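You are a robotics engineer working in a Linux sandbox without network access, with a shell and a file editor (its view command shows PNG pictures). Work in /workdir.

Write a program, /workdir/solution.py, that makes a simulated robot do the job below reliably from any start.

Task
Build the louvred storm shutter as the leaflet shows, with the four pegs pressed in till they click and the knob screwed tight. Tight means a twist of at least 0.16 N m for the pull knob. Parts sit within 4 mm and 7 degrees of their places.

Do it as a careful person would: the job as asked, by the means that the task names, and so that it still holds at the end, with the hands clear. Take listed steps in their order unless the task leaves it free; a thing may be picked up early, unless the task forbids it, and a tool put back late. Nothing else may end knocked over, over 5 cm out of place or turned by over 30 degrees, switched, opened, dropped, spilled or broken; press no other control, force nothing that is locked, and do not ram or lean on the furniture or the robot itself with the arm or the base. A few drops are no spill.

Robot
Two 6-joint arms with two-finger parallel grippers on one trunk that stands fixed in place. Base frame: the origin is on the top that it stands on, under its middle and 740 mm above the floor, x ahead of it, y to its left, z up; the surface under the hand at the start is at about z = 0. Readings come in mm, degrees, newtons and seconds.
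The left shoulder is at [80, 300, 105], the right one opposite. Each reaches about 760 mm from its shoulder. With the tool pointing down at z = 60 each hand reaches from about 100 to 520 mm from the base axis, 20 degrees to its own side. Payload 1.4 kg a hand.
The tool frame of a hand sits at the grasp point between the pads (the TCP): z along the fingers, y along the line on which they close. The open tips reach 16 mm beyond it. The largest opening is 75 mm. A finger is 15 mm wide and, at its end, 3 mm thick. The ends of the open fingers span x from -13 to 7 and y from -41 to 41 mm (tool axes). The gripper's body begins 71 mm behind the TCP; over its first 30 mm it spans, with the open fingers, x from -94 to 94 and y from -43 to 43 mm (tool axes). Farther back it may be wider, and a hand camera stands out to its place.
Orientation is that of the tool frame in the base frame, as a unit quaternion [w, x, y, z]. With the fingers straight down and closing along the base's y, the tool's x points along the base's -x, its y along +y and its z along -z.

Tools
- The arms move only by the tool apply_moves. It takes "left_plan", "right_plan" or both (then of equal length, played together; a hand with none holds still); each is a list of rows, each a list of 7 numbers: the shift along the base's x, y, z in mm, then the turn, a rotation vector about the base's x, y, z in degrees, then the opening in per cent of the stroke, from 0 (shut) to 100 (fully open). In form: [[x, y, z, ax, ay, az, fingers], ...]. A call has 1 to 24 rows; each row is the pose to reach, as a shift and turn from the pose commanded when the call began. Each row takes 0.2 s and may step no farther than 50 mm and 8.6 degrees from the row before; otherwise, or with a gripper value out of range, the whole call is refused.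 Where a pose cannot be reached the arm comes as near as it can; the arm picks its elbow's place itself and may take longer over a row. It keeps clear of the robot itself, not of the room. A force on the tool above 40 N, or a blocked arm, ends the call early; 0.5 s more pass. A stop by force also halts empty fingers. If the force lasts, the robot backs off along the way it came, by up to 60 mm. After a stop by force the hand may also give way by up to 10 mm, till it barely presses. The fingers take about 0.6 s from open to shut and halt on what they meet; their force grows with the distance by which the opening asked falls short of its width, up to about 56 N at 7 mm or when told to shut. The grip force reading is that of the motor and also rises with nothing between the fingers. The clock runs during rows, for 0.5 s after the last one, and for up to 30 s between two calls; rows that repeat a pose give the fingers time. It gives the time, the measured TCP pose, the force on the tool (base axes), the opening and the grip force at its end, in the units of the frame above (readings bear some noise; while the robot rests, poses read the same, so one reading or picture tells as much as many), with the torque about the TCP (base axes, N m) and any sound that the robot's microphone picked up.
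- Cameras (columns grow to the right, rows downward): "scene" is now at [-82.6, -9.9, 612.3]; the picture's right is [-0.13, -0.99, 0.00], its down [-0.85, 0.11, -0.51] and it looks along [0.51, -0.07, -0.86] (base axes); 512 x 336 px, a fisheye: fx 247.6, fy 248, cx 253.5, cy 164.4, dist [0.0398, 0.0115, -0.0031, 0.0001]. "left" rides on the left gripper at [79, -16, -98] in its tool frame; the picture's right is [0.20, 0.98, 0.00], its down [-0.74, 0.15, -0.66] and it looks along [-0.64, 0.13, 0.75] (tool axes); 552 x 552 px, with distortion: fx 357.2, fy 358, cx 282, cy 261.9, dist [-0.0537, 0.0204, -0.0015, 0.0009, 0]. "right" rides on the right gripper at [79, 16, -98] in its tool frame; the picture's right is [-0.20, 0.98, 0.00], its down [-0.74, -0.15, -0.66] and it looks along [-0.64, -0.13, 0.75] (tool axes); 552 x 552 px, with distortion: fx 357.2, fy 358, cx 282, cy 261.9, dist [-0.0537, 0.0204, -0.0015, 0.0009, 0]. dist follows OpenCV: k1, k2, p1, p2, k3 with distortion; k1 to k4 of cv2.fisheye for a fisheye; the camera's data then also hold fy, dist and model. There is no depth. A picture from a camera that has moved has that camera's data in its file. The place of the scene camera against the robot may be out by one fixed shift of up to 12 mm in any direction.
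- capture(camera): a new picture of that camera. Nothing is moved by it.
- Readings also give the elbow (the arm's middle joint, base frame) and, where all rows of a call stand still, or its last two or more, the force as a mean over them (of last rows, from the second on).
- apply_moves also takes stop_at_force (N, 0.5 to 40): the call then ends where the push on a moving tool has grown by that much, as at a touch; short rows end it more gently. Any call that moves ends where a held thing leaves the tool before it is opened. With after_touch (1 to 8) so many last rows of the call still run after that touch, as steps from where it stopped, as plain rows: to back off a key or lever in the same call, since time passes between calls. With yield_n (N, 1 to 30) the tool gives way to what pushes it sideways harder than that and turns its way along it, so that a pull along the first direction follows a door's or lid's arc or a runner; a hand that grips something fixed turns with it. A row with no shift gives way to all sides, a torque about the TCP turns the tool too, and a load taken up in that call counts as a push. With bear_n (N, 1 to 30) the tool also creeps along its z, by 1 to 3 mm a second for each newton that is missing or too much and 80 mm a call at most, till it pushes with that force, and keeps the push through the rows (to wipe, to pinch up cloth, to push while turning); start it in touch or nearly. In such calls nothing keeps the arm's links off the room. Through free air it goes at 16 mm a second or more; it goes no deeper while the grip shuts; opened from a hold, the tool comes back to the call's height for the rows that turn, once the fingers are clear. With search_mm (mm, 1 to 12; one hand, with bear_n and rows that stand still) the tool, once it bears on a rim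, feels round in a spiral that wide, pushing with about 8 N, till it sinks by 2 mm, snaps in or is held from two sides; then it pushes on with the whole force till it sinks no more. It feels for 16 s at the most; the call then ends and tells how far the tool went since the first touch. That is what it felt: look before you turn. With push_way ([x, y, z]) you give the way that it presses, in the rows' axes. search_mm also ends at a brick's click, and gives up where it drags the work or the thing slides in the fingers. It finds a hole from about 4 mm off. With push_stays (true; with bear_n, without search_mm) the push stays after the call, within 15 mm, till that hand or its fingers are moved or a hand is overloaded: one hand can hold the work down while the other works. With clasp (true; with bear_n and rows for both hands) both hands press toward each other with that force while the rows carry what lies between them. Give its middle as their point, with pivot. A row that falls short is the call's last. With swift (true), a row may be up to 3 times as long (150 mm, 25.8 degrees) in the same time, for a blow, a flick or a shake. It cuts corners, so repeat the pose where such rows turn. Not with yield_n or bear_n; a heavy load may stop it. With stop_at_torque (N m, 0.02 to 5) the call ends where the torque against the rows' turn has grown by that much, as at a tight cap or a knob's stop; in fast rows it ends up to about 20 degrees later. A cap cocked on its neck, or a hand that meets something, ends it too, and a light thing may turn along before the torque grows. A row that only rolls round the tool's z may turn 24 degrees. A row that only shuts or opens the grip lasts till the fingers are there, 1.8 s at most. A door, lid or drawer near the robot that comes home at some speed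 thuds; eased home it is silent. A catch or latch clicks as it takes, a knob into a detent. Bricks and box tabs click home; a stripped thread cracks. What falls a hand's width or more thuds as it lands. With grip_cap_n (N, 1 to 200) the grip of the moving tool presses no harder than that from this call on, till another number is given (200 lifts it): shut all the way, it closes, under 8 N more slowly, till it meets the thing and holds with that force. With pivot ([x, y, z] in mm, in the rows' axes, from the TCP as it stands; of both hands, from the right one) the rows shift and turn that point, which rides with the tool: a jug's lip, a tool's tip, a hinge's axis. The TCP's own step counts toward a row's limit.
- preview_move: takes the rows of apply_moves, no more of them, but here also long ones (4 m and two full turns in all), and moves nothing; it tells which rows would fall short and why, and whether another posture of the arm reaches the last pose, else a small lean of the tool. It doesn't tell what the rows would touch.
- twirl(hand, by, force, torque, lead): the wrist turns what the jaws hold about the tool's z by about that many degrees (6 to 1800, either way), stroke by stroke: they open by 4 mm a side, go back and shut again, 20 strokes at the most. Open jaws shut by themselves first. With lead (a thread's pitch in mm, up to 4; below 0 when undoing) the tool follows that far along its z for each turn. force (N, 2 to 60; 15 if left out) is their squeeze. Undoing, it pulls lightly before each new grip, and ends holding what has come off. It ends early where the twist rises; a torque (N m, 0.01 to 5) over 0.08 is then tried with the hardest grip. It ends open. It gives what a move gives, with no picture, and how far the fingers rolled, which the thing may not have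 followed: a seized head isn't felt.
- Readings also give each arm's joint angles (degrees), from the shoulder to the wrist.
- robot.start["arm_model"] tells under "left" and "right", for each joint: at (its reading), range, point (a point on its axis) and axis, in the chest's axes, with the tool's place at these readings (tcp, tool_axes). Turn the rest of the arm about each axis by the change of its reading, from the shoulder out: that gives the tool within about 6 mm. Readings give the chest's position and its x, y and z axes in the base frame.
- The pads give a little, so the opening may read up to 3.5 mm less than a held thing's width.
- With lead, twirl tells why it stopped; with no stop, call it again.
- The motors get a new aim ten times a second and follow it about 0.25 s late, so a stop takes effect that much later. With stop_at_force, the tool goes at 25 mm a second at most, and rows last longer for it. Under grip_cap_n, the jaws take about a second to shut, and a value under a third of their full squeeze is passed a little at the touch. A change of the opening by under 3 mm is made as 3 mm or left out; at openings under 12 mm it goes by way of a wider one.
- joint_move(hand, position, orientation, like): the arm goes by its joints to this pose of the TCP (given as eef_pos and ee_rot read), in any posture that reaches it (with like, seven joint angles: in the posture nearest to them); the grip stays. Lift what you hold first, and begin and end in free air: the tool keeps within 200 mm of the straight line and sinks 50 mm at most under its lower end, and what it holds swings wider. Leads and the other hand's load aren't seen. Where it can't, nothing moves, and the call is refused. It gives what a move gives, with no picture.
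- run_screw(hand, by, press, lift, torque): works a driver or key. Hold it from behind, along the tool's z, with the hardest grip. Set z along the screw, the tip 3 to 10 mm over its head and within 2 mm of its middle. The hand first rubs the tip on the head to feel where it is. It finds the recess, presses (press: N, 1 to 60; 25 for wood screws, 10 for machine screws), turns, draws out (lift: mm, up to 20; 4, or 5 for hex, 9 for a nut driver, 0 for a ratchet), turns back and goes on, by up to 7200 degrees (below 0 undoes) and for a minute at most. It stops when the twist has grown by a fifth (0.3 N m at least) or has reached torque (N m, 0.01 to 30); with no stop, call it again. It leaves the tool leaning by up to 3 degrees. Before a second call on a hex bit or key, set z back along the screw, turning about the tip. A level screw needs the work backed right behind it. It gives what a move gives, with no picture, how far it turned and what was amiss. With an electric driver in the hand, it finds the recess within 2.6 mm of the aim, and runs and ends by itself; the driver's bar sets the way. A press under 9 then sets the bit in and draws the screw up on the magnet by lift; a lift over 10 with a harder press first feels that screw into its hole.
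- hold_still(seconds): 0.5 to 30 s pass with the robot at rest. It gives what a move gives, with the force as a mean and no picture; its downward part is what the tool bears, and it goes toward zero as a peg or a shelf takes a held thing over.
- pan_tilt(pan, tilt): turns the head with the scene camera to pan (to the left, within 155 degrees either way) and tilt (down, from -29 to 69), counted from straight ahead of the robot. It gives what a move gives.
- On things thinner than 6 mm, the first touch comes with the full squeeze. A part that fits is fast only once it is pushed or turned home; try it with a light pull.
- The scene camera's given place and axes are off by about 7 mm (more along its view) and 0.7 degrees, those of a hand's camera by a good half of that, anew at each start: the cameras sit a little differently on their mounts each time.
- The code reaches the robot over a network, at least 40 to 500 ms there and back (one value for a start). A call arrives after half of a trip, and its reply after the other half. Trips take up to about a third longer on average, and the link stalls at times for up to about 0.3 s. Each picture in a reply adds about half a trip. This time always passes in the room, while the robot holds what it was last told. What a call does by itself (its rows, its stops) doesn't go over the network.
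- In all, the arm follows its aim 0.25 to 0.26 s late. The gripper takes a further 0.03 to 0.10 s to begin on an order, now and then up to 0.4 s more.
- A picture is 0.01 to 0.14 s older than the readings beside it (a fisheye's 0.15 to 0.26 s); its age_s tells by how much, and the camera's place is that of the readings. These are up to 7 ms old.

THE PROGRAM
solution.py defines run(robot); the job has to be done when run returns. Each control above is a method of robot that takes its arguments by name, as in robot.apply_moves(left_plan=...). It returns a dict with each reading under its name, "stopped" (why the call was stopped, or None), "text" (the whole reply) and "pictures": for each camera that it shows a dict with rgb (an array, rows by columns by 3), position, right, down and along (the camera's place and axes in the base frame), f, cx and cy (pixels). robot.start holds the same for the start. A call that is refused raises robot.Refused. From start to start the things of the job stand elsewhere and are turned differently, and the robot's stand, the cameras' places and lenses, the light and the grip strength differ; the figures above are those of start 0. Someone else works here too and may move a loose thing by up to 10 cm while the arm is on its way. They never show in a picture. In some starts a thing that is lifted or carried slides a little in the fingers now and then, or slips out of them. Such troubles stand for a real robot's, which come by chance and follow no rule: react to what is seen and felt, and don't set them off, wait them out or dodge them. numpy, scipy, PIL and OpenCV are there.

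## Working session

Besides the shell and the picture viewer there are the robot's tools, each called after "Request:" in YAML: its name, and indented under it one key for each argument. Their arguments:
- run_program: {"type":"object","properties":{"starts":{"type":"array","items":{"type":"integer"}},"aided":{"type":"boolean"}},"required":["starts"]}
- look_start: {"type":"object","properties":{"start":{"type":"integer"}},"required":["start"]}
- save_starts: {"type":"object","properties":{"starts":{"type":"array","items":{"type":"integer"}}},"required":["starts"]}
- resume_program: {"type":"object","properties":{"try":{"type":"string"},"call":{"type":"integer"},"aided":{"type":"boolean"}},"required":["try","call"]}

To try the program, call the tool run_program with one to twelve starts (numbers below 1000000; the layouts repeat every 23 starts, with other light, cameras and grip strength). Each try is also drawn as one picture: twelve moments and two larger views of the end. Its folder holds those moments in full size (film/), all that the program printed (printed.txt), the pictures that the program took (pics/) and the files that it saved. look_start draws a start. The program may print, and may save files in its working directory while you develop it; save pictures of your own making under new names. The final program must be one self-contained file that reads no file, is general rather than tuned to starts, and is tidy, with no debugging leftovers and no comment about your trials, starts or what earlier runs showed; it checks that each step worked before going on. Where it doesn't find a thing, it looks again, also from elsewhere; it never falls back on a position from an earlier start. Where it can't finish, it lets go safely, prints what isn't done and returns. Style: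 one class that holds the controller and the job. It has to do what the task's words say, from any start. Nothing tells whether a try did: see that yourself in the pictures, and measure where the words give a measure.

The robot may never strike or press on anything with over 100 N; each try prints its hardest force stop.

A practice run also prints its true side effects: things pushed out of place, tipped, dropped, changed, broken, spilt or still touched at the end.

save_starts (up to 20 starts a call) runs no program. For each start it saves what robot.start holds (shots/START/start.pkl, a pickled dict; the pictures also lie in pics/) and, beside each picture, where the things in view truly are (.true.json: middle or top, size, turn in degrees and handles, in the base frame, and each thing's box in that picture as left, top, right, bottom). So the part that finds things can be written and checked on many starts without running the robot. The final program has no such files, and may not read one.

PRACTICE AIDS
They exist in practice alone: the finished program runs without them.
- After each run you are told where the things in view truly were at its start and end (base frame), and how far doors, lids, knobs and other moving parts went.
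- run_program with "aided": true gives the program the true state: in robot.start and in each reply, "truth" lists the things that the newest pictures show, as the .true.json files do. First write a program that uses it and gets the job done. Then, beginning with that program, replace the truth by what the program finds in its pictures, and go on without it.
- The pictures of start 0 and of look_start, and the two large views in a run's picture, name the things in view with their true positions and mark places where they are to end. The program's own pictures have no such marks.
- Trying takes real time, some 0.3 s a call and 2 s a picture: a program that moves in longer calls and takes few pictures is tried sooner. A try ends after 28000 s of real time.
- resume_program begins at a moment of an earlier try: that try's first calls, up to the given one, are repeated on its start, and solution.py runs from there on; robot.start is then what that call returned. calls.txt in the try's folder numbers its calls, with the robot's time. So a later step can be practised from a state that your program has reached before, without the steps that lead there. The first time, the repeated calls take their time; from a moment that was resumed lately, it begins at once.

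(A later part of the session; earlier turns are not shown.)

View /workdir/v/a.png

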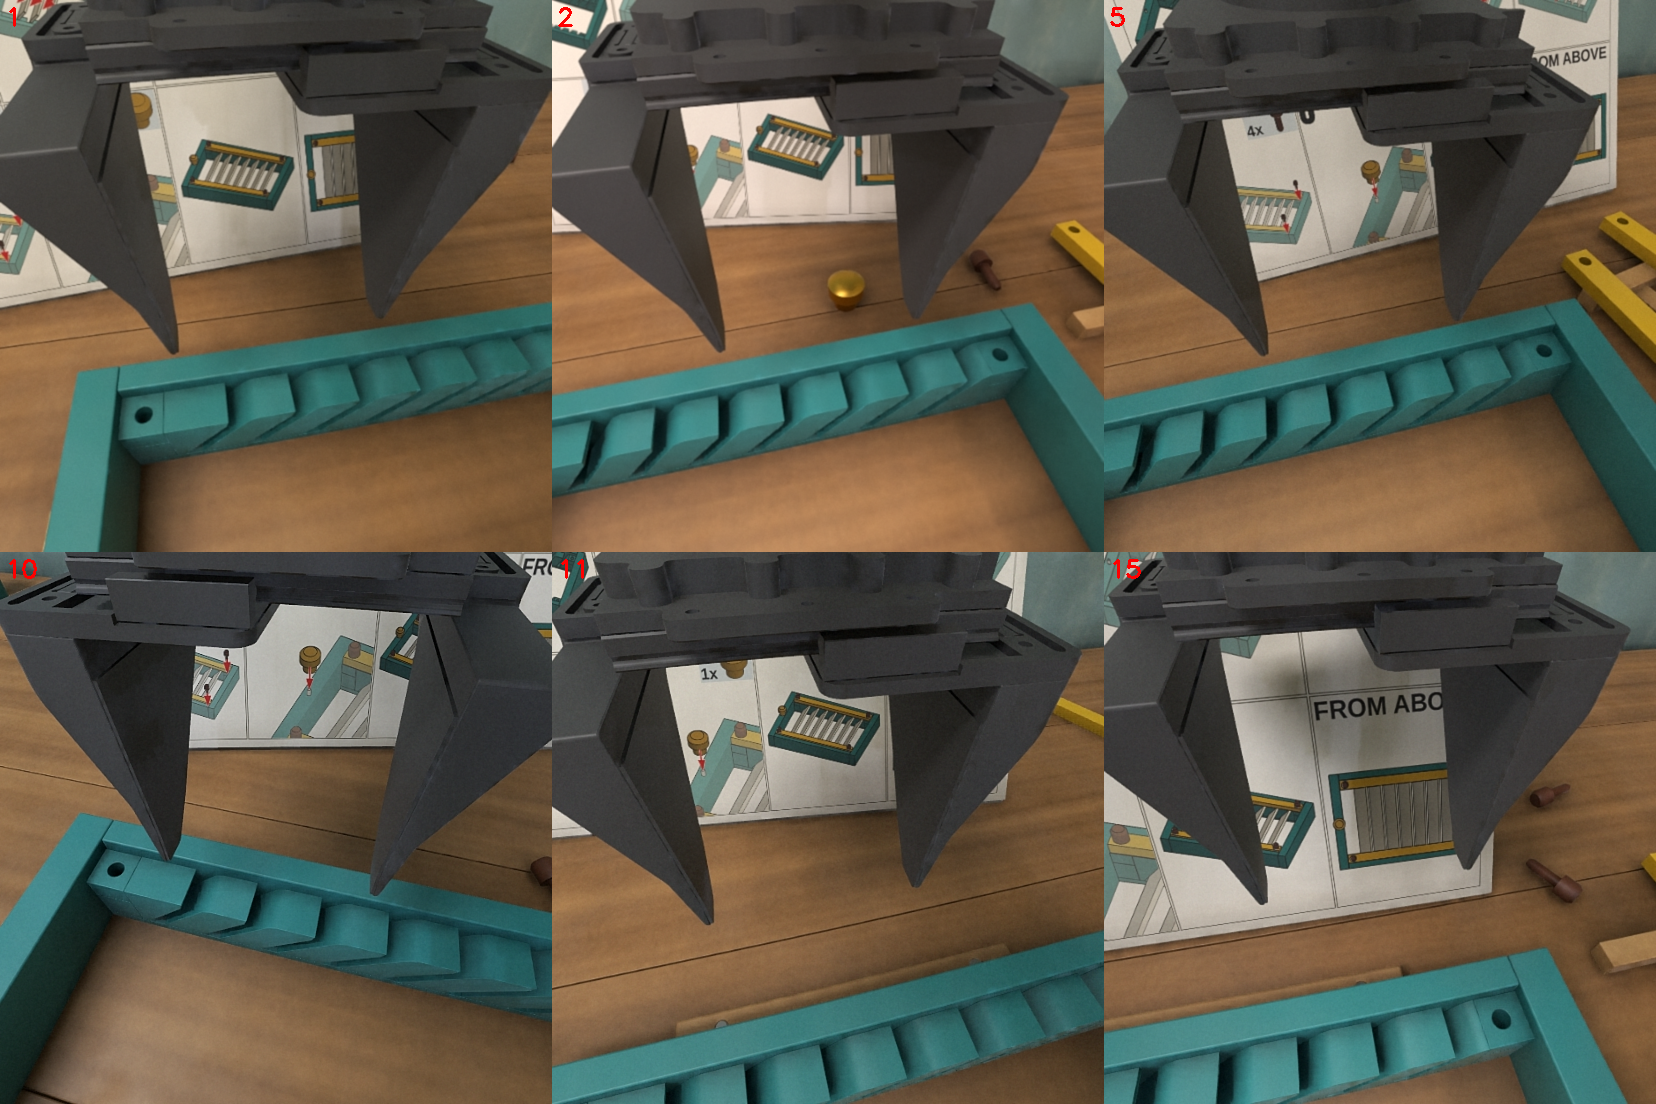

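```bash
cd /workdir; mkdir -p dev; cat > dev/kin_probe.py <<'E'
import pickle, numpy as np
np.set_printoptions(precision=2,suppress=True)
for s in [0,4,8,16]:
    d=pickle.load(open(f'shots/{s}/start.pkl','rb'))
    for h in ['left','right']:
        m=d['arm_model'][h]
        P=np.array(m['point']);A=np.array(m['axis']);tcp=np.array(m['tcp']);T=np.array(m['tool_axes'])
        # wrist centre
        a,b=A[5],A[6]
        t=np.linalg.lstsq(np.c_[a,-b],P[6]-P[5],rcond=None)[0]
        W=P[5]+a*t[0]; W2=P[6]+b*t[1]
        print(s,h,m['at'],'gap',np.linalg.norm(W-W2).round(2),'W in tool',T@(W-tcp),'L1',np.linalg.norm(P[3]-P[1]).round(1),'L2',np.linalg.norm(P[4]-P[3]).round(1),'L3',np.linalg.norm(W-P[4]).round(1),'L3.a5',((W-P[4])@a).round(2),'a6 in tool',T@b, 'tcp',tcp+[0,0,105]-np.array(d[h+'_eef_pos']))
        r=np.cross(A[1],[0,0,1])
        el=lambda v:np.degrees(np.arctan2(v[2],v@r))
        q=m['at']
        print('    e1+q2',el(P[3]-P[1])+q[1],'e2+q2+q3',el(P[4]-P[3])+q[1]+q[3],'e3+sum',el(W-P[4])+q[1]+q[3]+q[4], 'az',np.degrees(np.arctan2(r[1],r[0])))
E
python3 dev/kin_probe.py
```

```text
0 left [0.64, 24.93, 0.0, 76.35, 78.52, 88.88, 1.07] gap 0.05 W in tool [ -43.95   -0.06 -166.24] L1 264.0 L2 252.3 L3 74.0 L3.a5 -0.09 a6 in tool [-0. -0. -1.] tcp [-0.2  0.1 -0.2]
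    e1+q2 89.9950298948475 e2+q2+q3 103.77935857856707 e3+sum 89.93943145954906 az -0.6417500700581082
0 right [0.63, 25.48, 0.0, 73.96, 81.14, 88.73, 0.83] gap 0.04 W in tool [ -43.94   -0.02 -166.22] L1 264.1 L2 252.2 L3 74.0 L3.a5 0.08 a6 in tool [0. 0. 1.] tcp [0.2 0.  0.1]
    e1+q2 90.00115444473643 e2+q2+q3 103.7375523726786 e3+sum 89.93655753571402 az 0.6302911802957036
4 left [0.64, 24.83, 0.0, 76.24, 78.73, 88.99, 1.12] gap 0.02 W in tool [ -44.01    0.03 -166.35] L1 264.0 L2 252.2 L3 74.0 L3.a5 0.04 a6 in tool [ 0. -0. -1.] tcp [ 0.   0.  -0.1]
    e1+q2 89.9920587525917 e2+q2+q3 103.77463413991819 e3+sum 90.02200828037135 az -0.6360206315370781
4 right [-62.41, 22.81, 0.0, 79.15, 78.26, 90.15, -61.42] gap 0.05 W in tool [ -44.02    0.08 -166.34] L1 264.0 L2 252.3 L3 73.9 L3.a5 0.07 a6 in tool [0. 0. 1.] tcp [ 0.  -0.1  0.1]
    e1+q2 90.00551681145858 e2+q2+q3 103.75465099127787 e3+sum 89.94551420764437 az -62.41251337274531
8 left [-59.82, 23.26, 0.0, 80.29, 77.3, 90.36, -58.51] gap 0.01 W in tool [ -44.02    0.02 -166.3 ] L1 264.0 L2 252.3 L3 74.0 L3.a5 0.01 a6 in tool [-0.  0. -1.] tcp [ 0.   0.2 -0.1]
    e1+q2 90.00925347088808 e2+q2+q3 103.75439185721692 e3+sum 89.99951525917493 az 59.822333193936075
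8 right [0.62, 25.6, 0.0, 73.72, 81.19, 89.08, 1.06] gap 0.04 W in tool [ -44.      0.07 -166.29] L1 264.0 L2 252.3 L3 73.9 L3.a5 0.0 a6 in tool [ 0. -0.  1.] tcp [-0.1  0.  -0.1]
    e1+q2 89.99525922154825 e2+q2+q3 103.75347579474268 e3+sum 89.98678289992353 az 0.6188322401100914
16 left [-54.44, 3.23, 0.0, 103.45, 75.03, 90.64, -53.4] gap 0.03 W in tool [ -43.98   -0.03 -166.24] L1 264.0 L2 252.2 L3 74.1 L3.a5 -0.03 a6 in tool [-0.  0. -1.] tcp [0.  0.2 0. ]
    e1+q2 90.00661366677842 e2+q2+q3 103.77104316957653 e3+sum 89.98052335706333 az 54.44567168612547
16 right [0.63, 25.33, 0.0, 73.76, 81.14, 88.83, 0.87] gap 0.08 W in tool [ -44.05    0.03 -166.28] L1 264.1 L2 252.2 L3 73.9 L3.a5 -0.04 a6 in tool [-0. -0.  1.] tcp [ 0.1 -0.1 -0.1]
    e1+q2 90.01626071382753 e2+q2+q3 103.75169174418888 e3+sum 90.03501236482728 az 0.6302911802957036
```

```bash
cd /workdir; cat > dev/base.py <<'E'
import math, pickle, time
import numpy as np, cv2
from scipy.spatial.transform import Rotation as Rot
np.set_printoptions(precision=2,suppress=True,linewidth=160)
SIDE={'left':1.0,'right':-1.0}
WRIST=np.array([-44.0,0.0,-166.3]); L1,L2,L3=264.0,252.25,74.0
LIM=np.array([[-148,173],[-88,118],[2,175],[-88,88],[2,178],[-118,118]],float)
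DOWN=np.diag([-1.0,1.0,-1.0])
def rv(v): return Rot.from_rotvec(np.radians(np.asarray(v,float))).as_matrix()
def vec(R): return np.degrees(Rot.from_matrix(R).as_rotvec())
def rx(a): return rv([a,0,0])
def ry(a): return rv([0,a,0])
def rz(a): return rv([0,0,a])
def quat(R): 
    q=Rot.from_matrix(R).as_quat(); return [float(q[3]),float(q[0]),float(q[1]),float(q[2])]
def unq(q): return Rot.from_quat([q[1],q[2],q[3],q[0]]).as_matrix()
def unit(v): v=np.asarray(v,float); return v/np.linalg.norm(v)
def fk(hand,q):
    s=SIDE[hand]; az=math.radians(-s*q[0])
    r=np.array([math.cos(az),math.sin(az),0]); n=np.array([-r[1],r[0],0]); up=np.array([0,0,1.0])
    d=lambda e: r*math.cos(math.radians(e))+up*math.sin(math.radians(e))
    e3=90-q[1]-q[2]-q[3]
    W=np.array([60,300*s,105])+20*r+L1*d(90-q[1])+L2*d(103.76-q[1]-q[2])+L3*d(e3)
    a=d(e3+90)
    R=rv(a*s*(q[4]-90))@np.c_[-a,n,d(e3)]@rz(-s*q[5])
    return W-R@WRIST,R
def ik(hand,p,R):
    s=SIDE[hand]; W=p+R@WRIST-np.array([60,300*s,105])
    az=math.atan2(W[1],W[0]); r=np.array([math.cos(az),math.sin(az),0]); n=np.array([-r[1],r[0],0])
    z=R[:,2]; e3=math.atan2(z[2],z@r)
    if e3>math.pi/2: e3-=2*math.pi
    u=r*math.cos(e3)+np.array([0,0,math.sin(e3)]); a=np.cross(u,n)*-1
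    a=r*-math.sin(e3)+np.array([0,0,math.cos(e3)])
    t=math.degrees(math.atan2(np.cross(u,z)@a,u@z))
    R5=rv(a*t)@np.c_[-a,n,u]; M=R5.T@R; q6=-s*math.degrees(math.atan2(M[1,0],M[0,0]))
    x=math.hypot(W[0],W[1])-20-L3*math.cos(e3); y=W[2]-L3*math.sin(e3); D=math.hypot(x,y)
    c=(D*D-L1*L1-L2*L2)/(2*L1*L2)
    if abs(c)>1: return None
    b=math.acos(c); e1=math.atan2(y,x)+math.atan2(L2*math.sin(b),L1+L2*c)
    q2=90-math.degrees(e1); q3=math.degrees(b)+13.76
    return np.array([-s*math.degrees(az),q2,q3,90-math.degrees(e3)-q2-q3,90+s*t,q6])
def margin(hand,p,R):
    q=ik(hand,p,R)
    if q is None: return -99
    m=np.minimum(q-LIM[:,0],LIM[:,1]-q); m[2]=min(m[2],q[2]-25)
    return m.min()
class Ctl:
    def __init__(s,robot):
        s.r=robot; s.last=robot.start; s.log=[]; s.shots=[]
        s.cmd={h:(np.array(robot.start[h+'_eef_pos'],float),unq(robot.start[h+'_ee_rot'])) for h in SIDE}
        s.grip={h:100.0 for h in SIDE}
    def pose(s,h): return np.array(s.last[h+'_eef_pos'],float),unq(s.last[h+'_ee_rot'])
    def note(s,res,tag=''):
        s.last={**s.last,**res}
        s.log.append({k:v for k,v in res.items() if k!='pictures'}|{'cmd':dict(s.cmd),'tag':tag})
        return res
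    def move(s,h,p,R=None,grip=None,step=30,astep=7,hold=1,**kw):
        p0,R0=s.cmd[h]; p=np.asarray(p,float); R=R0 if R is None else R
        if grip is not None: s.grip[h]=grip
        while True:
            p0,R0=s.cmd[h]; d=p-p0; w=vec(R@R0.T)
            n=max(1,math.ceil(np.linalg.norm(d)/step),math.ceil(np.linalg.norm(w)/astep)); k=min(n,24-hold)
            rows=[[*map(float,d*i/n),*map(float,w*i/n),float(s.grip[h])] for i in range(1,k+1)]
            if k==n: rows+=[rows[-1]]*hold
            res=s.r.apply_moves(**{h+'_plan':rows},**kw)
            s.cmd[h]=(p0+d*k/n,rv(w*k/n)@R0)
            s.note(res)
            if res['stopped']:
                print('STOPPED',res['stopped']); s.cmd[h]=s.pose(h); return res
            if k==n: return res
    def shot(s,cam,tag=''):
        res=s.r.capture(camera=cam); s.note(res)
        pic=res['pictures'][cam]
        s.shots.append({'cam':cam,'tag':tag,'pic':pic,'read':{k:v for k,v in s.last.items() if k not in('pictures','arm_model')},'cmd':dict(s.cmd)})
        return pic
    def save(s):
        pickle.dump({'log':s.log,'shots':s.shots},open('data.pkl','wb'))
E
cat > dev/t1.py <<'E'
from base import *
for s in [0,4,8,16]:
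    d=pickle.load(open(f'../shots/{s}/start.pkl','rb'))
    for h in SIDE:
        q=np.delete(d[h+'_joint angles'],2); p,R=fk(h,q)
        print(p-d[h+'_eef_pos'],vec(R@unq(d[h+'_ee_rot']).T),ik(h,p,R)-q)
rng=np.random.default_rng(0)
for i in range(5):
    q=np.array([rng.uniform(-90,90),rng.uniform(0,60),rng.uniform(30,120),rng.uniform(-50,80),rng.uniform(30,150),rng.uniform(-110,110)])
    print(ik('left',*fk('left',q))-q)
# reach, tool tilted outward
for z in (8,60,150):
  for tilt in (-30,-15,0,15,30,45,60,75):
    ok=[r for r in range(0,800,5) if margin('right',np.array([60+r,-300,z]),ry(-tilt)@DOWN)>1]
    print(z,tilt,(ok[0],ok[-1]) if ok else None)
E
cd dev; python3 t1.py
```

```text
[0.06 0.4  0.05] [ 0.04 -0.05  0.15] [-0. -0.  0.  0.  0. -0.]
[ 0.23 -0.17 -0.25] [0.03 0.04 0.02] [-0.  0. -0.  0.  0. -0.]
[0.3  0.29 0.21] [ 0.03 -0.06  0.04] [-0.  0.  0. -0.  0. -0.]
[ 0.04  0.32 -0.1 ] [0.1  0.11 0.03] [ 0. -0.  0.  0.  0.  0.]
[-0.01  0.18 -0.37] [-0.11  0.    0.04] [ 0. -0.  0. -0.  0.  0.]
[-0.08 -0.09 -0.07] [-0.02  0.06 -0.05] [-0.  0. -0. -0.  0. -0.]
[ 0.22 -0.05 -0.19] [ 0.01 -0.   -0.04] [ 0.  0.  0. -0.  0.  0.]
[ 0.14 -0.17 -0.22] [ 0.05 -0.01 -0.07] [-0. -0.  0.  0.  0. -0.]
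[ 0. -0. -0.  0.  0. -0.]
[ 0.  0. -0. -0. -0.  0.]
[ 0.  0. -0.  0.  0. -0.]
[ 0. -0.  0. -0.  0. -0.]
[-0.  0.  0. -0.  0.  0.]
8 -30 (0, 295)
8 -15 (0, 385)
8 0 (0, 465)
8 15 (10, 530)
8 30 (65, 595)
8 45 (135, 660)
8 60 (275, 715)
8 75 (330, 750)
60 -30 (0, 235)
60 -15 (0, 345)
60 0 (10, 440)
60 15 (20, 510)
60 30 (50, 580)
60 45 (105, 645)
60 60 (175, 705)
60 75 (310, 750)
150 -30 None
150 -15 None
150 0 (110, 335)
150 15 (75, 460)
150 30 (55, 535)
150 45 (90, 605)
150 60 (125, 675)
150 75 (190, 730)
```

```bash
cd /workdir; cat > dev/x1.py <<'E'
def run(robot):
    c=Ctl(robot)
    print(robot.start.get('truth'))
    h='right'
    def go(h,p,R,tag):
        print(tag,'margin',round(margin(h,np.array(p,float),R),1))
        res=c.move(h,p,R,hold=2); pp,RR=c.pose(h)
        print('  err',pp-p,vec(RR@R.T),res[h+'_wrist_force'],res['t'])
        c.shot(h,tag)
    res=c.move(h,[400,-292,170],ry(-15)@DOWN); print(res['text']); print(res.keys(), res['pictures'].keys())
    for y in (-300,-200,-100):
        go(h,[520,y,230],ry(-50)@DOWN,'leaf')
        go(h,[500,y,130],ry(-45)@DOWN,'leaf')
    go(h,[400,-160,160],ry(-10)@DOWN,'frame')
    go(h,[330,-160,160],DOWN,'frame')
    go(h,[420,-160,100],DOWN,'frame')
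    go(h,[420,-260,100],DOWN,'frame')
    go(h,[250,-160,100],DOWN,'frame')
    go(h,[250,-260,100],DOWN,'frame')
    go(h,[250,-60,100],DOWN,'frame')
    go(h,[330,-20,110],rz(45)@ry(-10)@DOWN,'frame')
    go(h,[330,-160,110],rz(0)@ry(-50)@DOWN,'frame')
    go(h,[350,-160,90],rz(0)@ry(-35)@DOWN,'frame')
    go(h,[330,-160,110],rz(90)@DOWN,'frame')
    go(h,[480,-290,70],ry(-15)@DOWN,'peg')
    go(h,[450,-363,60],ry(-50)@DOWN,'knob')
    go(h,[400,-480,100],ry(-10)@DOWN,'strip')
    h='left'
    go(h,[400,200,150],ry(-10)@DOWN,'slats')
    go(h,[300,200,140],DOWN,'slats')
    go(h,[200,200,120],ry(-20)@DOWN,'slats')
    go(h,[250,130,110],rz(-60)@DOWN,'slats')
    res=robot.pan_tilt(pan=-10,tilt=58); print(res['text'])
    c.shot('scene','scene')
    c.save()
E
cat dev/base.py dev/x1.py > solution.py
```

```text
(no output)
```

Request:
run_program:
  starts: [13]
  aided: true

```text
start 13: the program ran to its end; ended at 62 s after 51 calls; force stops 0; side effects: none; picture: runs/004_start13/film.png
truly, at the start (base frame, mm): louvre slat middle [237.0, 293.0, 29.0], turned -89.0 degrees; louvre slat middle [237.0, 262.0, 29.0], turned -89.0 degrees; louvre slat middle [238.0, 231.0, 29.0], turned -89.0 degrees; louvre slat middle [239.0, 200.0, 29.0], turned -89.0 degrees; louvre slat middle [239.0, 169.0, 29.0], turned -89.0 degrees; louvre slat middle [240.0, 138.0, 29.0], turned -89.0 degrees; louvre slat middle [240.0, 107.0, 29.0], turned -89.0 degrees; cover strip middle [291.0, -418.0, 20.0], turned -4.0 degrees; cover strip middle [310.0, -675.0, 6.0], turned 17.0 degrees; shutter peg middle [80.0, -427.0, 8.0], turned 153.0 degrees; shutter peg middle [489.0, -188.0, 8.0], turned -23.0 degrees; shutter peg middle [506.0, -298.0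, 8.0], turned 54.0 degrees; pull knob middle [473.0, -363.0, 14.0], turned -109.0 degrees; shutter frame middle [313.0, -160.0, 30.0], turned -90.0 degrees; slat holder middle [239.0, 200.0, 11.0], turned -89.0 degrees; bead rest middle [289.0, -445.0, 7.0], turned -94.0 degrees
truly, at the end (base frame, mm): louvre slat middle [237.0, 293.0, 29.0], turned -89.0 degrees; louvre slat middle [237.0, 262.0, 29.0], turned -89.0 degrees; louvre slat middle [238.0, 231.0, 29.0], turned -89.0 degrees; louvre slat middle [239.0, 200.0, 29.0], turned -89.0 degrees; louvre slat middle [239.0, 169.0, 29.0], turned -89.0 degrees; louvre slat middle [240.0, 138.0, 29.0], turned -89.0 degrees; louvre slat middle [240.0, 107.0, 29.0], turned -89.0 degrees; cover strip middle [291.0, -418.0, 20.0], turned -4.0 degrees; cover strip middle [310.0, -675.0, 6.0], turned 17.0 degrees; shutter peg middle [622.0, -477.0, 8.0], turned -133.0 degrees; shutter peg middle [80.0, -427.0, 8.0], turned 153.0 degrees; shutter peg middle [489.0, -188.0, 8.0], turned -23.0 degrees; shutter peg middle [506.0, -298.0, 8.0], turned 54.0 degrees; pull knob middle [473.0, -363.0, 14.0], turned -109.0 degrees; slat holder middle [239.0, 200.0, 11.0], turned -89.0 degrees; bead rest middle [289.0, -445.0, 7.0], turned -94.0 degrees
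 [ 0.48 -0.93  0.86] [-5.2, -3.0, -4.2] 8.0
leaf margin 63.2
  err [ 0.3 -3.4  0.8] [-0.54  0.44  0.4 ] [3.8, 0.7, 1.9] 10.1
leaf margin 40.7
  err [0.3 0.  5.8] [ 0.6  -0.67  1.16] [-6.9, -4.9, -5.4] 12.3
leaf margin 57.3
  err [ 1.9 -5.  -7. ] [-1.49  1.31  0.  ] [6.5, 3.3, 1.6] 14.4
frame margin 8.1
  err [-0.2 -0.6  2.3] [-0.54 -1.59 -0.39] [-7.1, -2.3, -4.5] 16.7
frame margin 2.1
  err [ 8.5 -2.8 -5.3] [-0.69 -0.8   0.34] [5.1, 1.5, 1.4] 18.6
frame margin 6.6
  err [-7.5 -2.6  2.1] [-1.38  0.46 -0.34] [-7.8, -2.0, -1.9] 20.6
frame margin 10.0
  err [-1.1 -1.4 -5.8] [-1.37  1.72 -0.69] [8.6, 0.6, 1.2] 22.7
frame margin 18.3
  err [ 1.8 -4.1  1.3] [-1.26  0.8   0.57] [4.7, 1.8, 2.2] 25.3
frame margin 17.8
  err [ 1.6 -1.8  0.5] [-1.15  0.46 -0.34] [3.9, 1.6, 1.0] 27.4
frame margin 16.5
  err [-0.9 -4.6 -0.5] [-0.11 -0.57  0.57] [-3.7, -5.6, -3.0] 30.1
frame margin 18.7
  err [-4.7 -6.5  3.2] [-0.61  0.34 -0.84] [-4.9, -5.7, -3.4] 32.7
frame margin 39.2
  err [-1.6  5.6 -0.9] [-0.62  1.33  1.86] [2.6, 3.1, 2.4] 35.8
frame margin 51.8
  err [-1.8 -1.5 -1.4] [-0.3  -1.11 -0.57] [-4.5, -1.8, -3.3] 37.7
frame margin 14.7
  err [ 0.1 -4.5  0.7] [-0.   -0.97 -0.97] [-5.1, -3.6, -3.8] 41.7
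peg margin 31.7
  err [-8.9  1.4  3.6] [-0.26  0.75  1.12] [-7.1, 0.0, -1.4] 45.6
knob margin 42.7
  err [ 0.6 -0.4 -7.4] [ 0.18  2.1  -0.93] [5.6, 0.3, -0.3] 48.0
strip margin 20.4
  err [3.1 4.9 2.3] [ 0.49 -1.36 -0.3 ] [-7.4, 5.8, -3.4] 50.5
slats margin 12.3
  err [ -7.1   0.1 -15.1] [ 0.2   4.15 -1.02] [-1.3, 0.9, -3.2] 52.6
slats margin 8.8
  err [10.3  2.3 -2.6] [ 0.69 -0.92 -0.34] [5.2, -0.7, 2.1] 54.6
slats margin 21.1
  err [-2.2  1.7  3.3] [-0.22  1.24 -0.74] [3.4, -0.2, 3.0] 56.7
slats margin 15.7
  err [ 2.2  3.  -1.6] [ 0.28 -1.35  1.59] [-3.8, 4.6, -2.4] 59.8
t: 61.3
left_eef_pos: [252.4, 132.9, 108.5]
left_ee_rot: [0.009, 0.489, 0.872, 0.008]
left_wrist_force: [-2.6, 3.5, -2.3]
left_torque: [0.03, -0.17, 0.09]
left_width: 74.9
left_finger_force: 0.0
left_joint angles: [44.2, 4.8, 0.0, 103.3, 71.1, 91.1, -14.4]
left_elbow: [90.1, 271.1, 367.9]
right_eef_pos: [403.2, -476.0, 102.8]
right_ee_rot: [0.099, 0.002, 0.995, 0.003]
right_wrist_force: [-5.5, 3.3, -2.7]
right_torque: [0.06, -0.12, -0.01]
right_width: 74.9
right_finger_force: 0.0
right_joint angles: [-26.6, 24.7, 0.0, 78.5, 66.8, 84.7, -25.8]
right_elbow: [175.8, -358.0, 345.0]
chest position: [-0.0, -0.1, 104.9]
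chest axes: [[1.0, 0.0, 0.0], [0.0, 1.0, 0.0], [0.0, 0.0, 1.0]]
head pan, tilt: [-10.0, 58.0]
```

```bash
cd /workdir; ls runs/004_start13 runs/004_start13/pics | head -120; head -c 5000 runs/004_start13/printed.txt; cat runs/004_start13/calls.txt | head
```

```text
runs/004_start13:
calls.txt
data.pkl
film
film.png
pics
printed.txt
solution.py

runs/004_start13/pics:
000_left.json
000_left.png
000_right.json
000_right.png
000_scene.json
000_scene.png
003_right.json
003_right.png
006_right.json
006_right.png
008_right.json
008_right.png
010_right.json
010_right.png
013_right.json
013_right.png
015_right.json
015_right.png
017_right.json
017_right.png
020_right.json
020_right.png
022_right.json
022_right.png
024_right.json
024_right.png
027_right.json
027_right.png
029_right.json
029_right.png
031_right.json
031_right.png
034_right.json
034_right.png
036_right.json
036_right.png
038_right.json
038_right.png
041_right.json
041_right.png
044_right.json
044_right.png
046_right.json
046_right.png
048_right.json
048_right.png
051_left.json
051_left.png
053_left.json
053_left.png
056_left.json
056_left.png
058_left.json
058_left.png
060_scene.json
060_scene.png
[{'name': 'louvre slat', 'centre': [237.0, 293.0, 29.0], 'size': [6.0, 197.0, 41.0], 'yaw': -89.0, 'tilt': 0, 'foot_top_z': [8.0, 49.0]}, {'name': 'louvre slat', 'centre': [237.0, 262.0, 29.0], 'size': [6.0, 197.0, 41.0], 'yaw': -89.0, 'tilt': 0, 'foot_top_z': [8.0, 49.0]}, {'name': 'louvre slat', 'centre': [238.0, 231.0, 29.0], 'size': [6.0, 197.0, 41.0], 'yaw': -89.0, 'tilt': 0, 'foot_top_z': [8.0, 49.0]}, {'name': 'louvre slat', 'centre': [239.0, 200.0, 29.0], 'size': [6.0, 197.0, 41.0], 'yaw': -89.0, 'tilt': 0, 'foot_top_z': [8.0, 49.0]}, {'name': 'louvre slat', 'centre': [239.0, 169.0, 29.0], 'size': [6.0, 197.0,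 41.0], 'yaw': -89.0, 'tilt': 0, 'foot_top_z': [8.0, 49.0]}, {'name': 'louvre slat', 'centre': [240.0, 138.0, 29.0], 'size': [6.0, 197.0, 41.0], 'yaw': -89.0, 'tilt': 0, 'foot_top_z': [8.0, 49.0]}, {'name': 'louvre slat', 'centre': [240.0, 107.0, 29.0], 'size': [6.0, 197.0, 41.0], 'yaw': -89.0, 'tilt': 0, 'foot_top_z': [8.0, 49.0]}, {'name': 'cover strip', 'centre': [291.0, -418.0, 20.0], 'size': [294.0, 20.0, 12.0], 'yaw': -4.0, 'tilt': 0, 'foot_top_z': [14.0, 26.0]}, {'name': 'cover strip', 'centre': [310.0, -675.0, 6.0], 'size': [294.0, 20.0, 12.0], 'yaw': 17.0, 'tilt': 0, 'foot_top_z': [0.0, 12.0]}, {'name': 'shutter peg', 'centre': [80.0, -427.0, 8.0], 'size': [16.0, 16.0, 41.0], 'yaw': 153.0, 'tilt': 90, 'foot_top_z': [-2.0, 18.0]}, {'name': 'shutter peg', 'centre': [489.0, -188.0, 8.0], 'size': [16.0, 16.0, 41.0], 'yaw': -23.0, 'tilt': 90, 'foot_top_z': [-2.0, 18.0]}, {'name': 'shutter peg', 'centre': [506.0, -298.0, 8.0], 'size': [16.0, 16.0, 41.0], 'yaw': 54.0, 'tilt': 90, 'foot_top_z': [0.0, 16.0]}, {'name': 'pull knob', 'centre': [473.0, -363.0, 14.0], 'size': [28.0, 28.0, 28.0], 'yaw': -109.0, 'tilt': 0, 'foot_top_z': [0.0, 28.0]}, {'name': 'shutter frame', 'centre': [313.0, -160.0, 30.0], 'size': [340.0, 230.0, 59.0], 'yaw': -90.0, 'tilt': 0, 'foot_top_z': [0.0, 59.0]}, {'name': 'slat holder', 'centre': [239.0, 200.0, 11.0], 'size': [222.0, 140.0, 22.0], 'yaw': -89.0, 'tilt': 0, 'foot_top_z': [0.0, 22.0]}, {'name': 'bead rest', 'centre': [289.0, -445.0, 7.0], 'size': [100.0, 196.0, 14.0], 'yaw': -94.0, 'tilt': 0, 'foot_top_z': [0.0, 14.0]}]
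t: 1.4
left_eef_pos: [398.6, 291.7, 115.2]
left_ee_rot: [0.0, -0.004, 1.0, -0.011]
left_wrist_force: [0.7, -0.5, -0.1]
left_torque: [0.0, 0.0, 0.03]
left_width: 74.9
left_finger_force: 0.0
left_joint angles: [0.7, 24.8, 0.0, 76.5, 78.7, 88.7, 1.2]
left_elbow: [191.1, 297.9, 345.0]
right_eef_pos: [400.2, -292.8, 169.0]
right_ee_rot: [0.121, 0.001, 0.993, 0.008]
right_wrist_force: [6.0, -1.3, 3.9]
right_torque: [0.09, 0.1, 0.02]
right_width: 74.9
right_finger_force: 0.1
right_joint angles: [0.8, 12.7, 0.0, 79.6, 73.8, 89.4, 0.9]
right_elbow: [138.0, -298.9, 362.9]
right joints allow a turn about the tool's z of: [120.0, -120.0]
chest position: [-0.0, -0.1, 104.9]
chest axes: [[1.0, 0.0, 0.0], [0.0, 1.0, 0.0], [0.0, 0.0, 1.0]]
head pan, tilt: [-2.1, 68.8]
dict_keys(['stopped', 'text', 't', 'left_eef_pos', 'left_ee_rot', 'left_wrist_force', 'left_torque', 'left_width', 'left_finger_force', 'left_joint angles', 'left_elbow', 'right_eef_pos', 'right_ee_rot', 'right_wrist_force', 'right_torque', 'right_width', 'right_finger_force', 'right_joint angles', 'right_elbow', "right joints allow a turn about the tool's z of", 'chest position', 'chest axes', 'head pan, tilt', 'truth', 'pictures']) dict_keys([])
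leaf margin 49.9
  err [ 0.   4.2 -9.8] [0.83 1.95 0.39] [6.8, 0.4, 4.3] 3.7
leaf margin 65.0
  err [-1.2  3.8 -7.3] [0.65 1.67 0.52] [6.9, 0.5, 1.2] 5.8
leaf margin 48.0
  err [-1.9  0.3  4.3] [ 0.48 -0.93  0.86] [-5.2, -3.0, -4.2] 8.0
leaf margin 63.2
  err [ 0.3 -3.4  0.8] [-0.54  0.44  0.4 ] [3.8, 0.7, 1.9] 10.1
leaf margin 40.7
  err [0.3 0.  5.8] [ 0.6  -0.67  1.16] [-6.9, -4.9, -5.4] 12.3
leaf margin 57.3
  err [ 1.9 -5.  -7. ] [-1.49  1.31  0.  ] [6.5, 3.3, 1.6] 14.4
frame margin 8.1
  err [-0.2 -0.6  2.3] [-0.54 -1.59 -0.39] [-7.1, -2.3, -4.5] 16.7
frame margin 2.1
  err [ 8.5 -2.8 -5.3] [-0.69 -0.8   0.34] [5.1, 1.5, 1.4] 18.6
frame margin 6.6
  err [-7.5 -2.6  2.1] [-1.38  0.46 -0.34] [-7.8, -2.0, -1.9] 20.6
frame margin 10.0
  err [-1.1 -1.4 -5.8] [-1.37  1.72 -0.69] [8.6, 0.6, 1.2] 22.7
frame margin 18.3
  err [ 1.8 -4.1  1.3] [-1.26  0.8   0.57] [4.7, 1.8, 2.2] 25.3
frame margin 17.8
  err [ 1.6 -1.8  0.5] [-1.15  0.46 -0.34] [3.9, 1.6, 1.0] 27.4
frame margin 16.5
  err [-0.9 -4.6 -0.5] [-0.11 -0.57  0.57] [-3.7, -5.6, -3.0] 30.1
frame margin 18.7
  err [-4.7 -6.5  3.2] [-0.61  0.34 -0.84] [-4.9, -5.7, -3.4] 32.7
frame margin 39.2
  err [-1.6  5.6 -0.9] [-0.62  1.33  1.86] [2.6, 3.1, 2.4] 35.8
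frame margin 51.8
  err [-1.8 -1.5 -1.4] [-0.3  -1.11 -0.57] [-4.5, -1.8, -3.3] 37.7
frame margin 14.7
  err [ 0.1 -4.5  0.7] [-0.   -0.97 -0.97] [-5.1, -3.6, -3.8] 41.7
peg margin 31.7
  err [-8.9  1.4  3.6] [-0.26  0.75  1.12] [-7.1, 0.0, -1.4] 45.6
knob margin 42.7
  err [ 0.6 -0.4 -7.4] [ 0.18  2.1  -0.93] [5.6, 0.3, -0.3] 48.0
strip margin 20.4
 1 1.4 s apply_moves
2 3.7 s apply_moves
3 3.8 s capture
4 5.8 s apply_moves
5 5.9 s capture
6 8.0 s apply_moves
7 8.1 s capture
8 10.1 s apply_moves
9 10.2 s capture
10 12.3 s apply_moves
```

View /workdir/runs/004_start13/film.png

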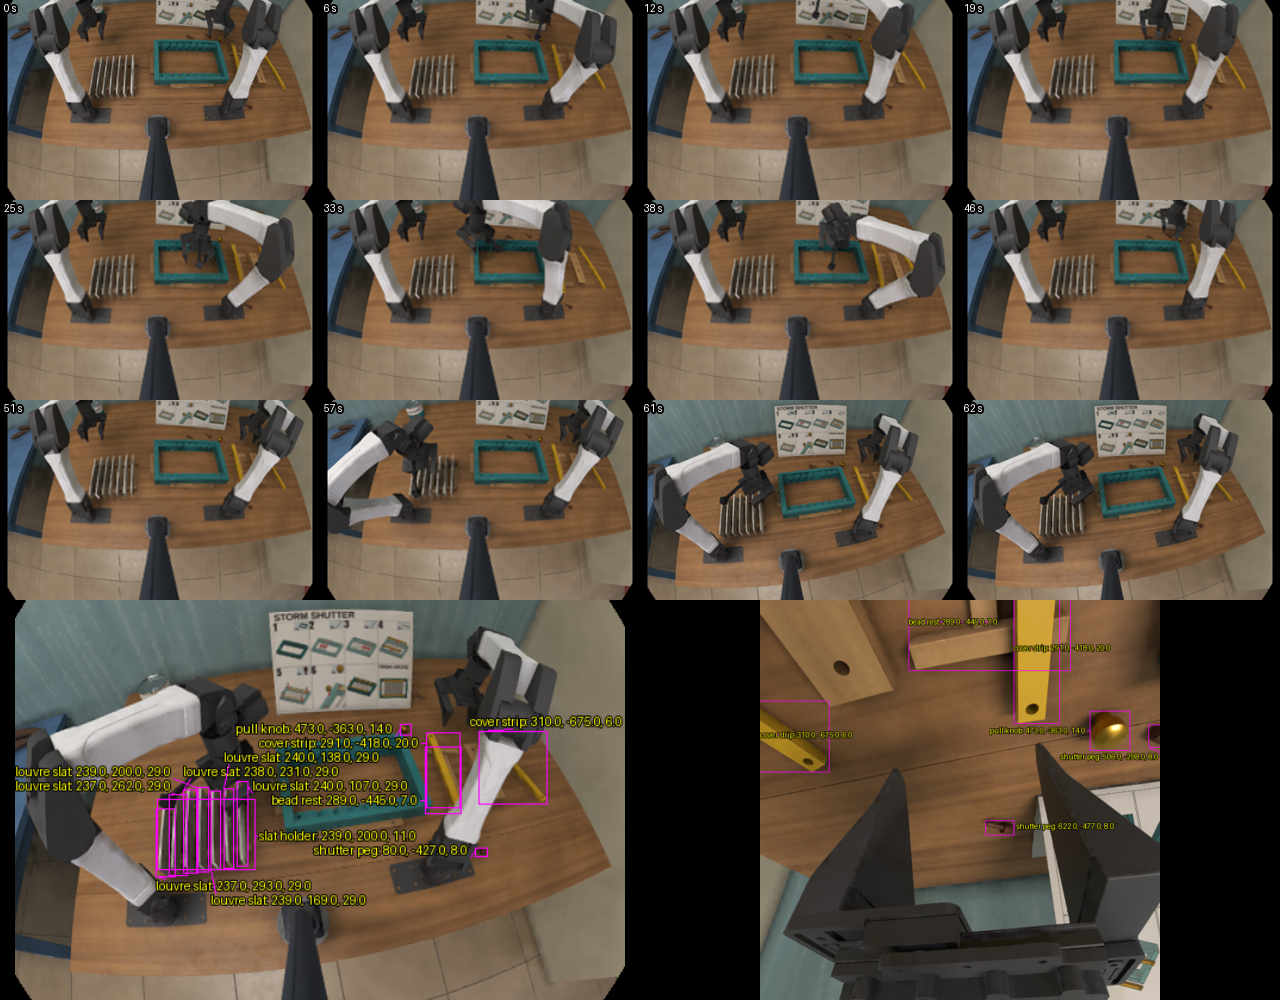

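```bash
cd /workdir; cat > dev/sheet.py <<'E'
import sys,cv2,glob,numpy as np,os
def sheet(files,out,cols=3,flip=True,scale=1.0):
    ims=[]
    for f in files:
        im=cv2.imread(f)
        if flip and 'scene' not in f and im.shape[0]==im.shape[1]: im=im[::-1,::-1].copy()
        if scale!=1: im=cv2.resize(im,None,fx=scale,fy=scale,interpolation=cv2.INTER_AREA if scale<1 else cv2.INTER_CUBIC)
        cv2.putText(im,os.path.basename(f)[:-4],(5,18),0,0.55,(0,0,255),2); ims.append(im)
    H=max(i.shape[0] for i in ims);W=max(i.shape[1] for i in ims)
    ims=[cv2.copyMakeBorder(i,0,H-i.shape[0],0,W-i.shape[1],0) for i in ims]
    while len(ims)%cols: ims.append(ims[0]*0)
    cv2.imwrite(out,np.vstack([np.hstack(ims[i:i+cols]) for i in range(0,len(ims),cols)]))
if __name__=='__main__':
    run=glob.glob(f'/workdir/runs/{int(sys.argv[1]):03d}_*')[0]
    fs=sorted(glob.glob(run+'/pics/*.png'),key=lambda f:int(os.path.basename(f).split('_')[0]))
    a,b=int(sys.argv[2]),int(sys.argv[3])
    fs=[f for f in fs if a<=int(os.path.basename(f).split('_')[0])<=b]
    sheet(fs,'/workdir/v/a.png' if len(sys.argv)<7 else sys.argv[6],int(sys.argv[4]) if len(sys.argv)>4 else 3,scale=float(sys.argv[5]) if len(sys.argv)>5 else 1)
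E
python3 dev/sheet.py 4 3 17; python3 dev/sheet.py 4 20 31 3 1 v/b.png;  python3 dev/sheet.py 4 34 48 3 1 v/c.png; python3 dev/sheet.py 4 51 58 2 1 v/d.png
```

```text
(no output)
```

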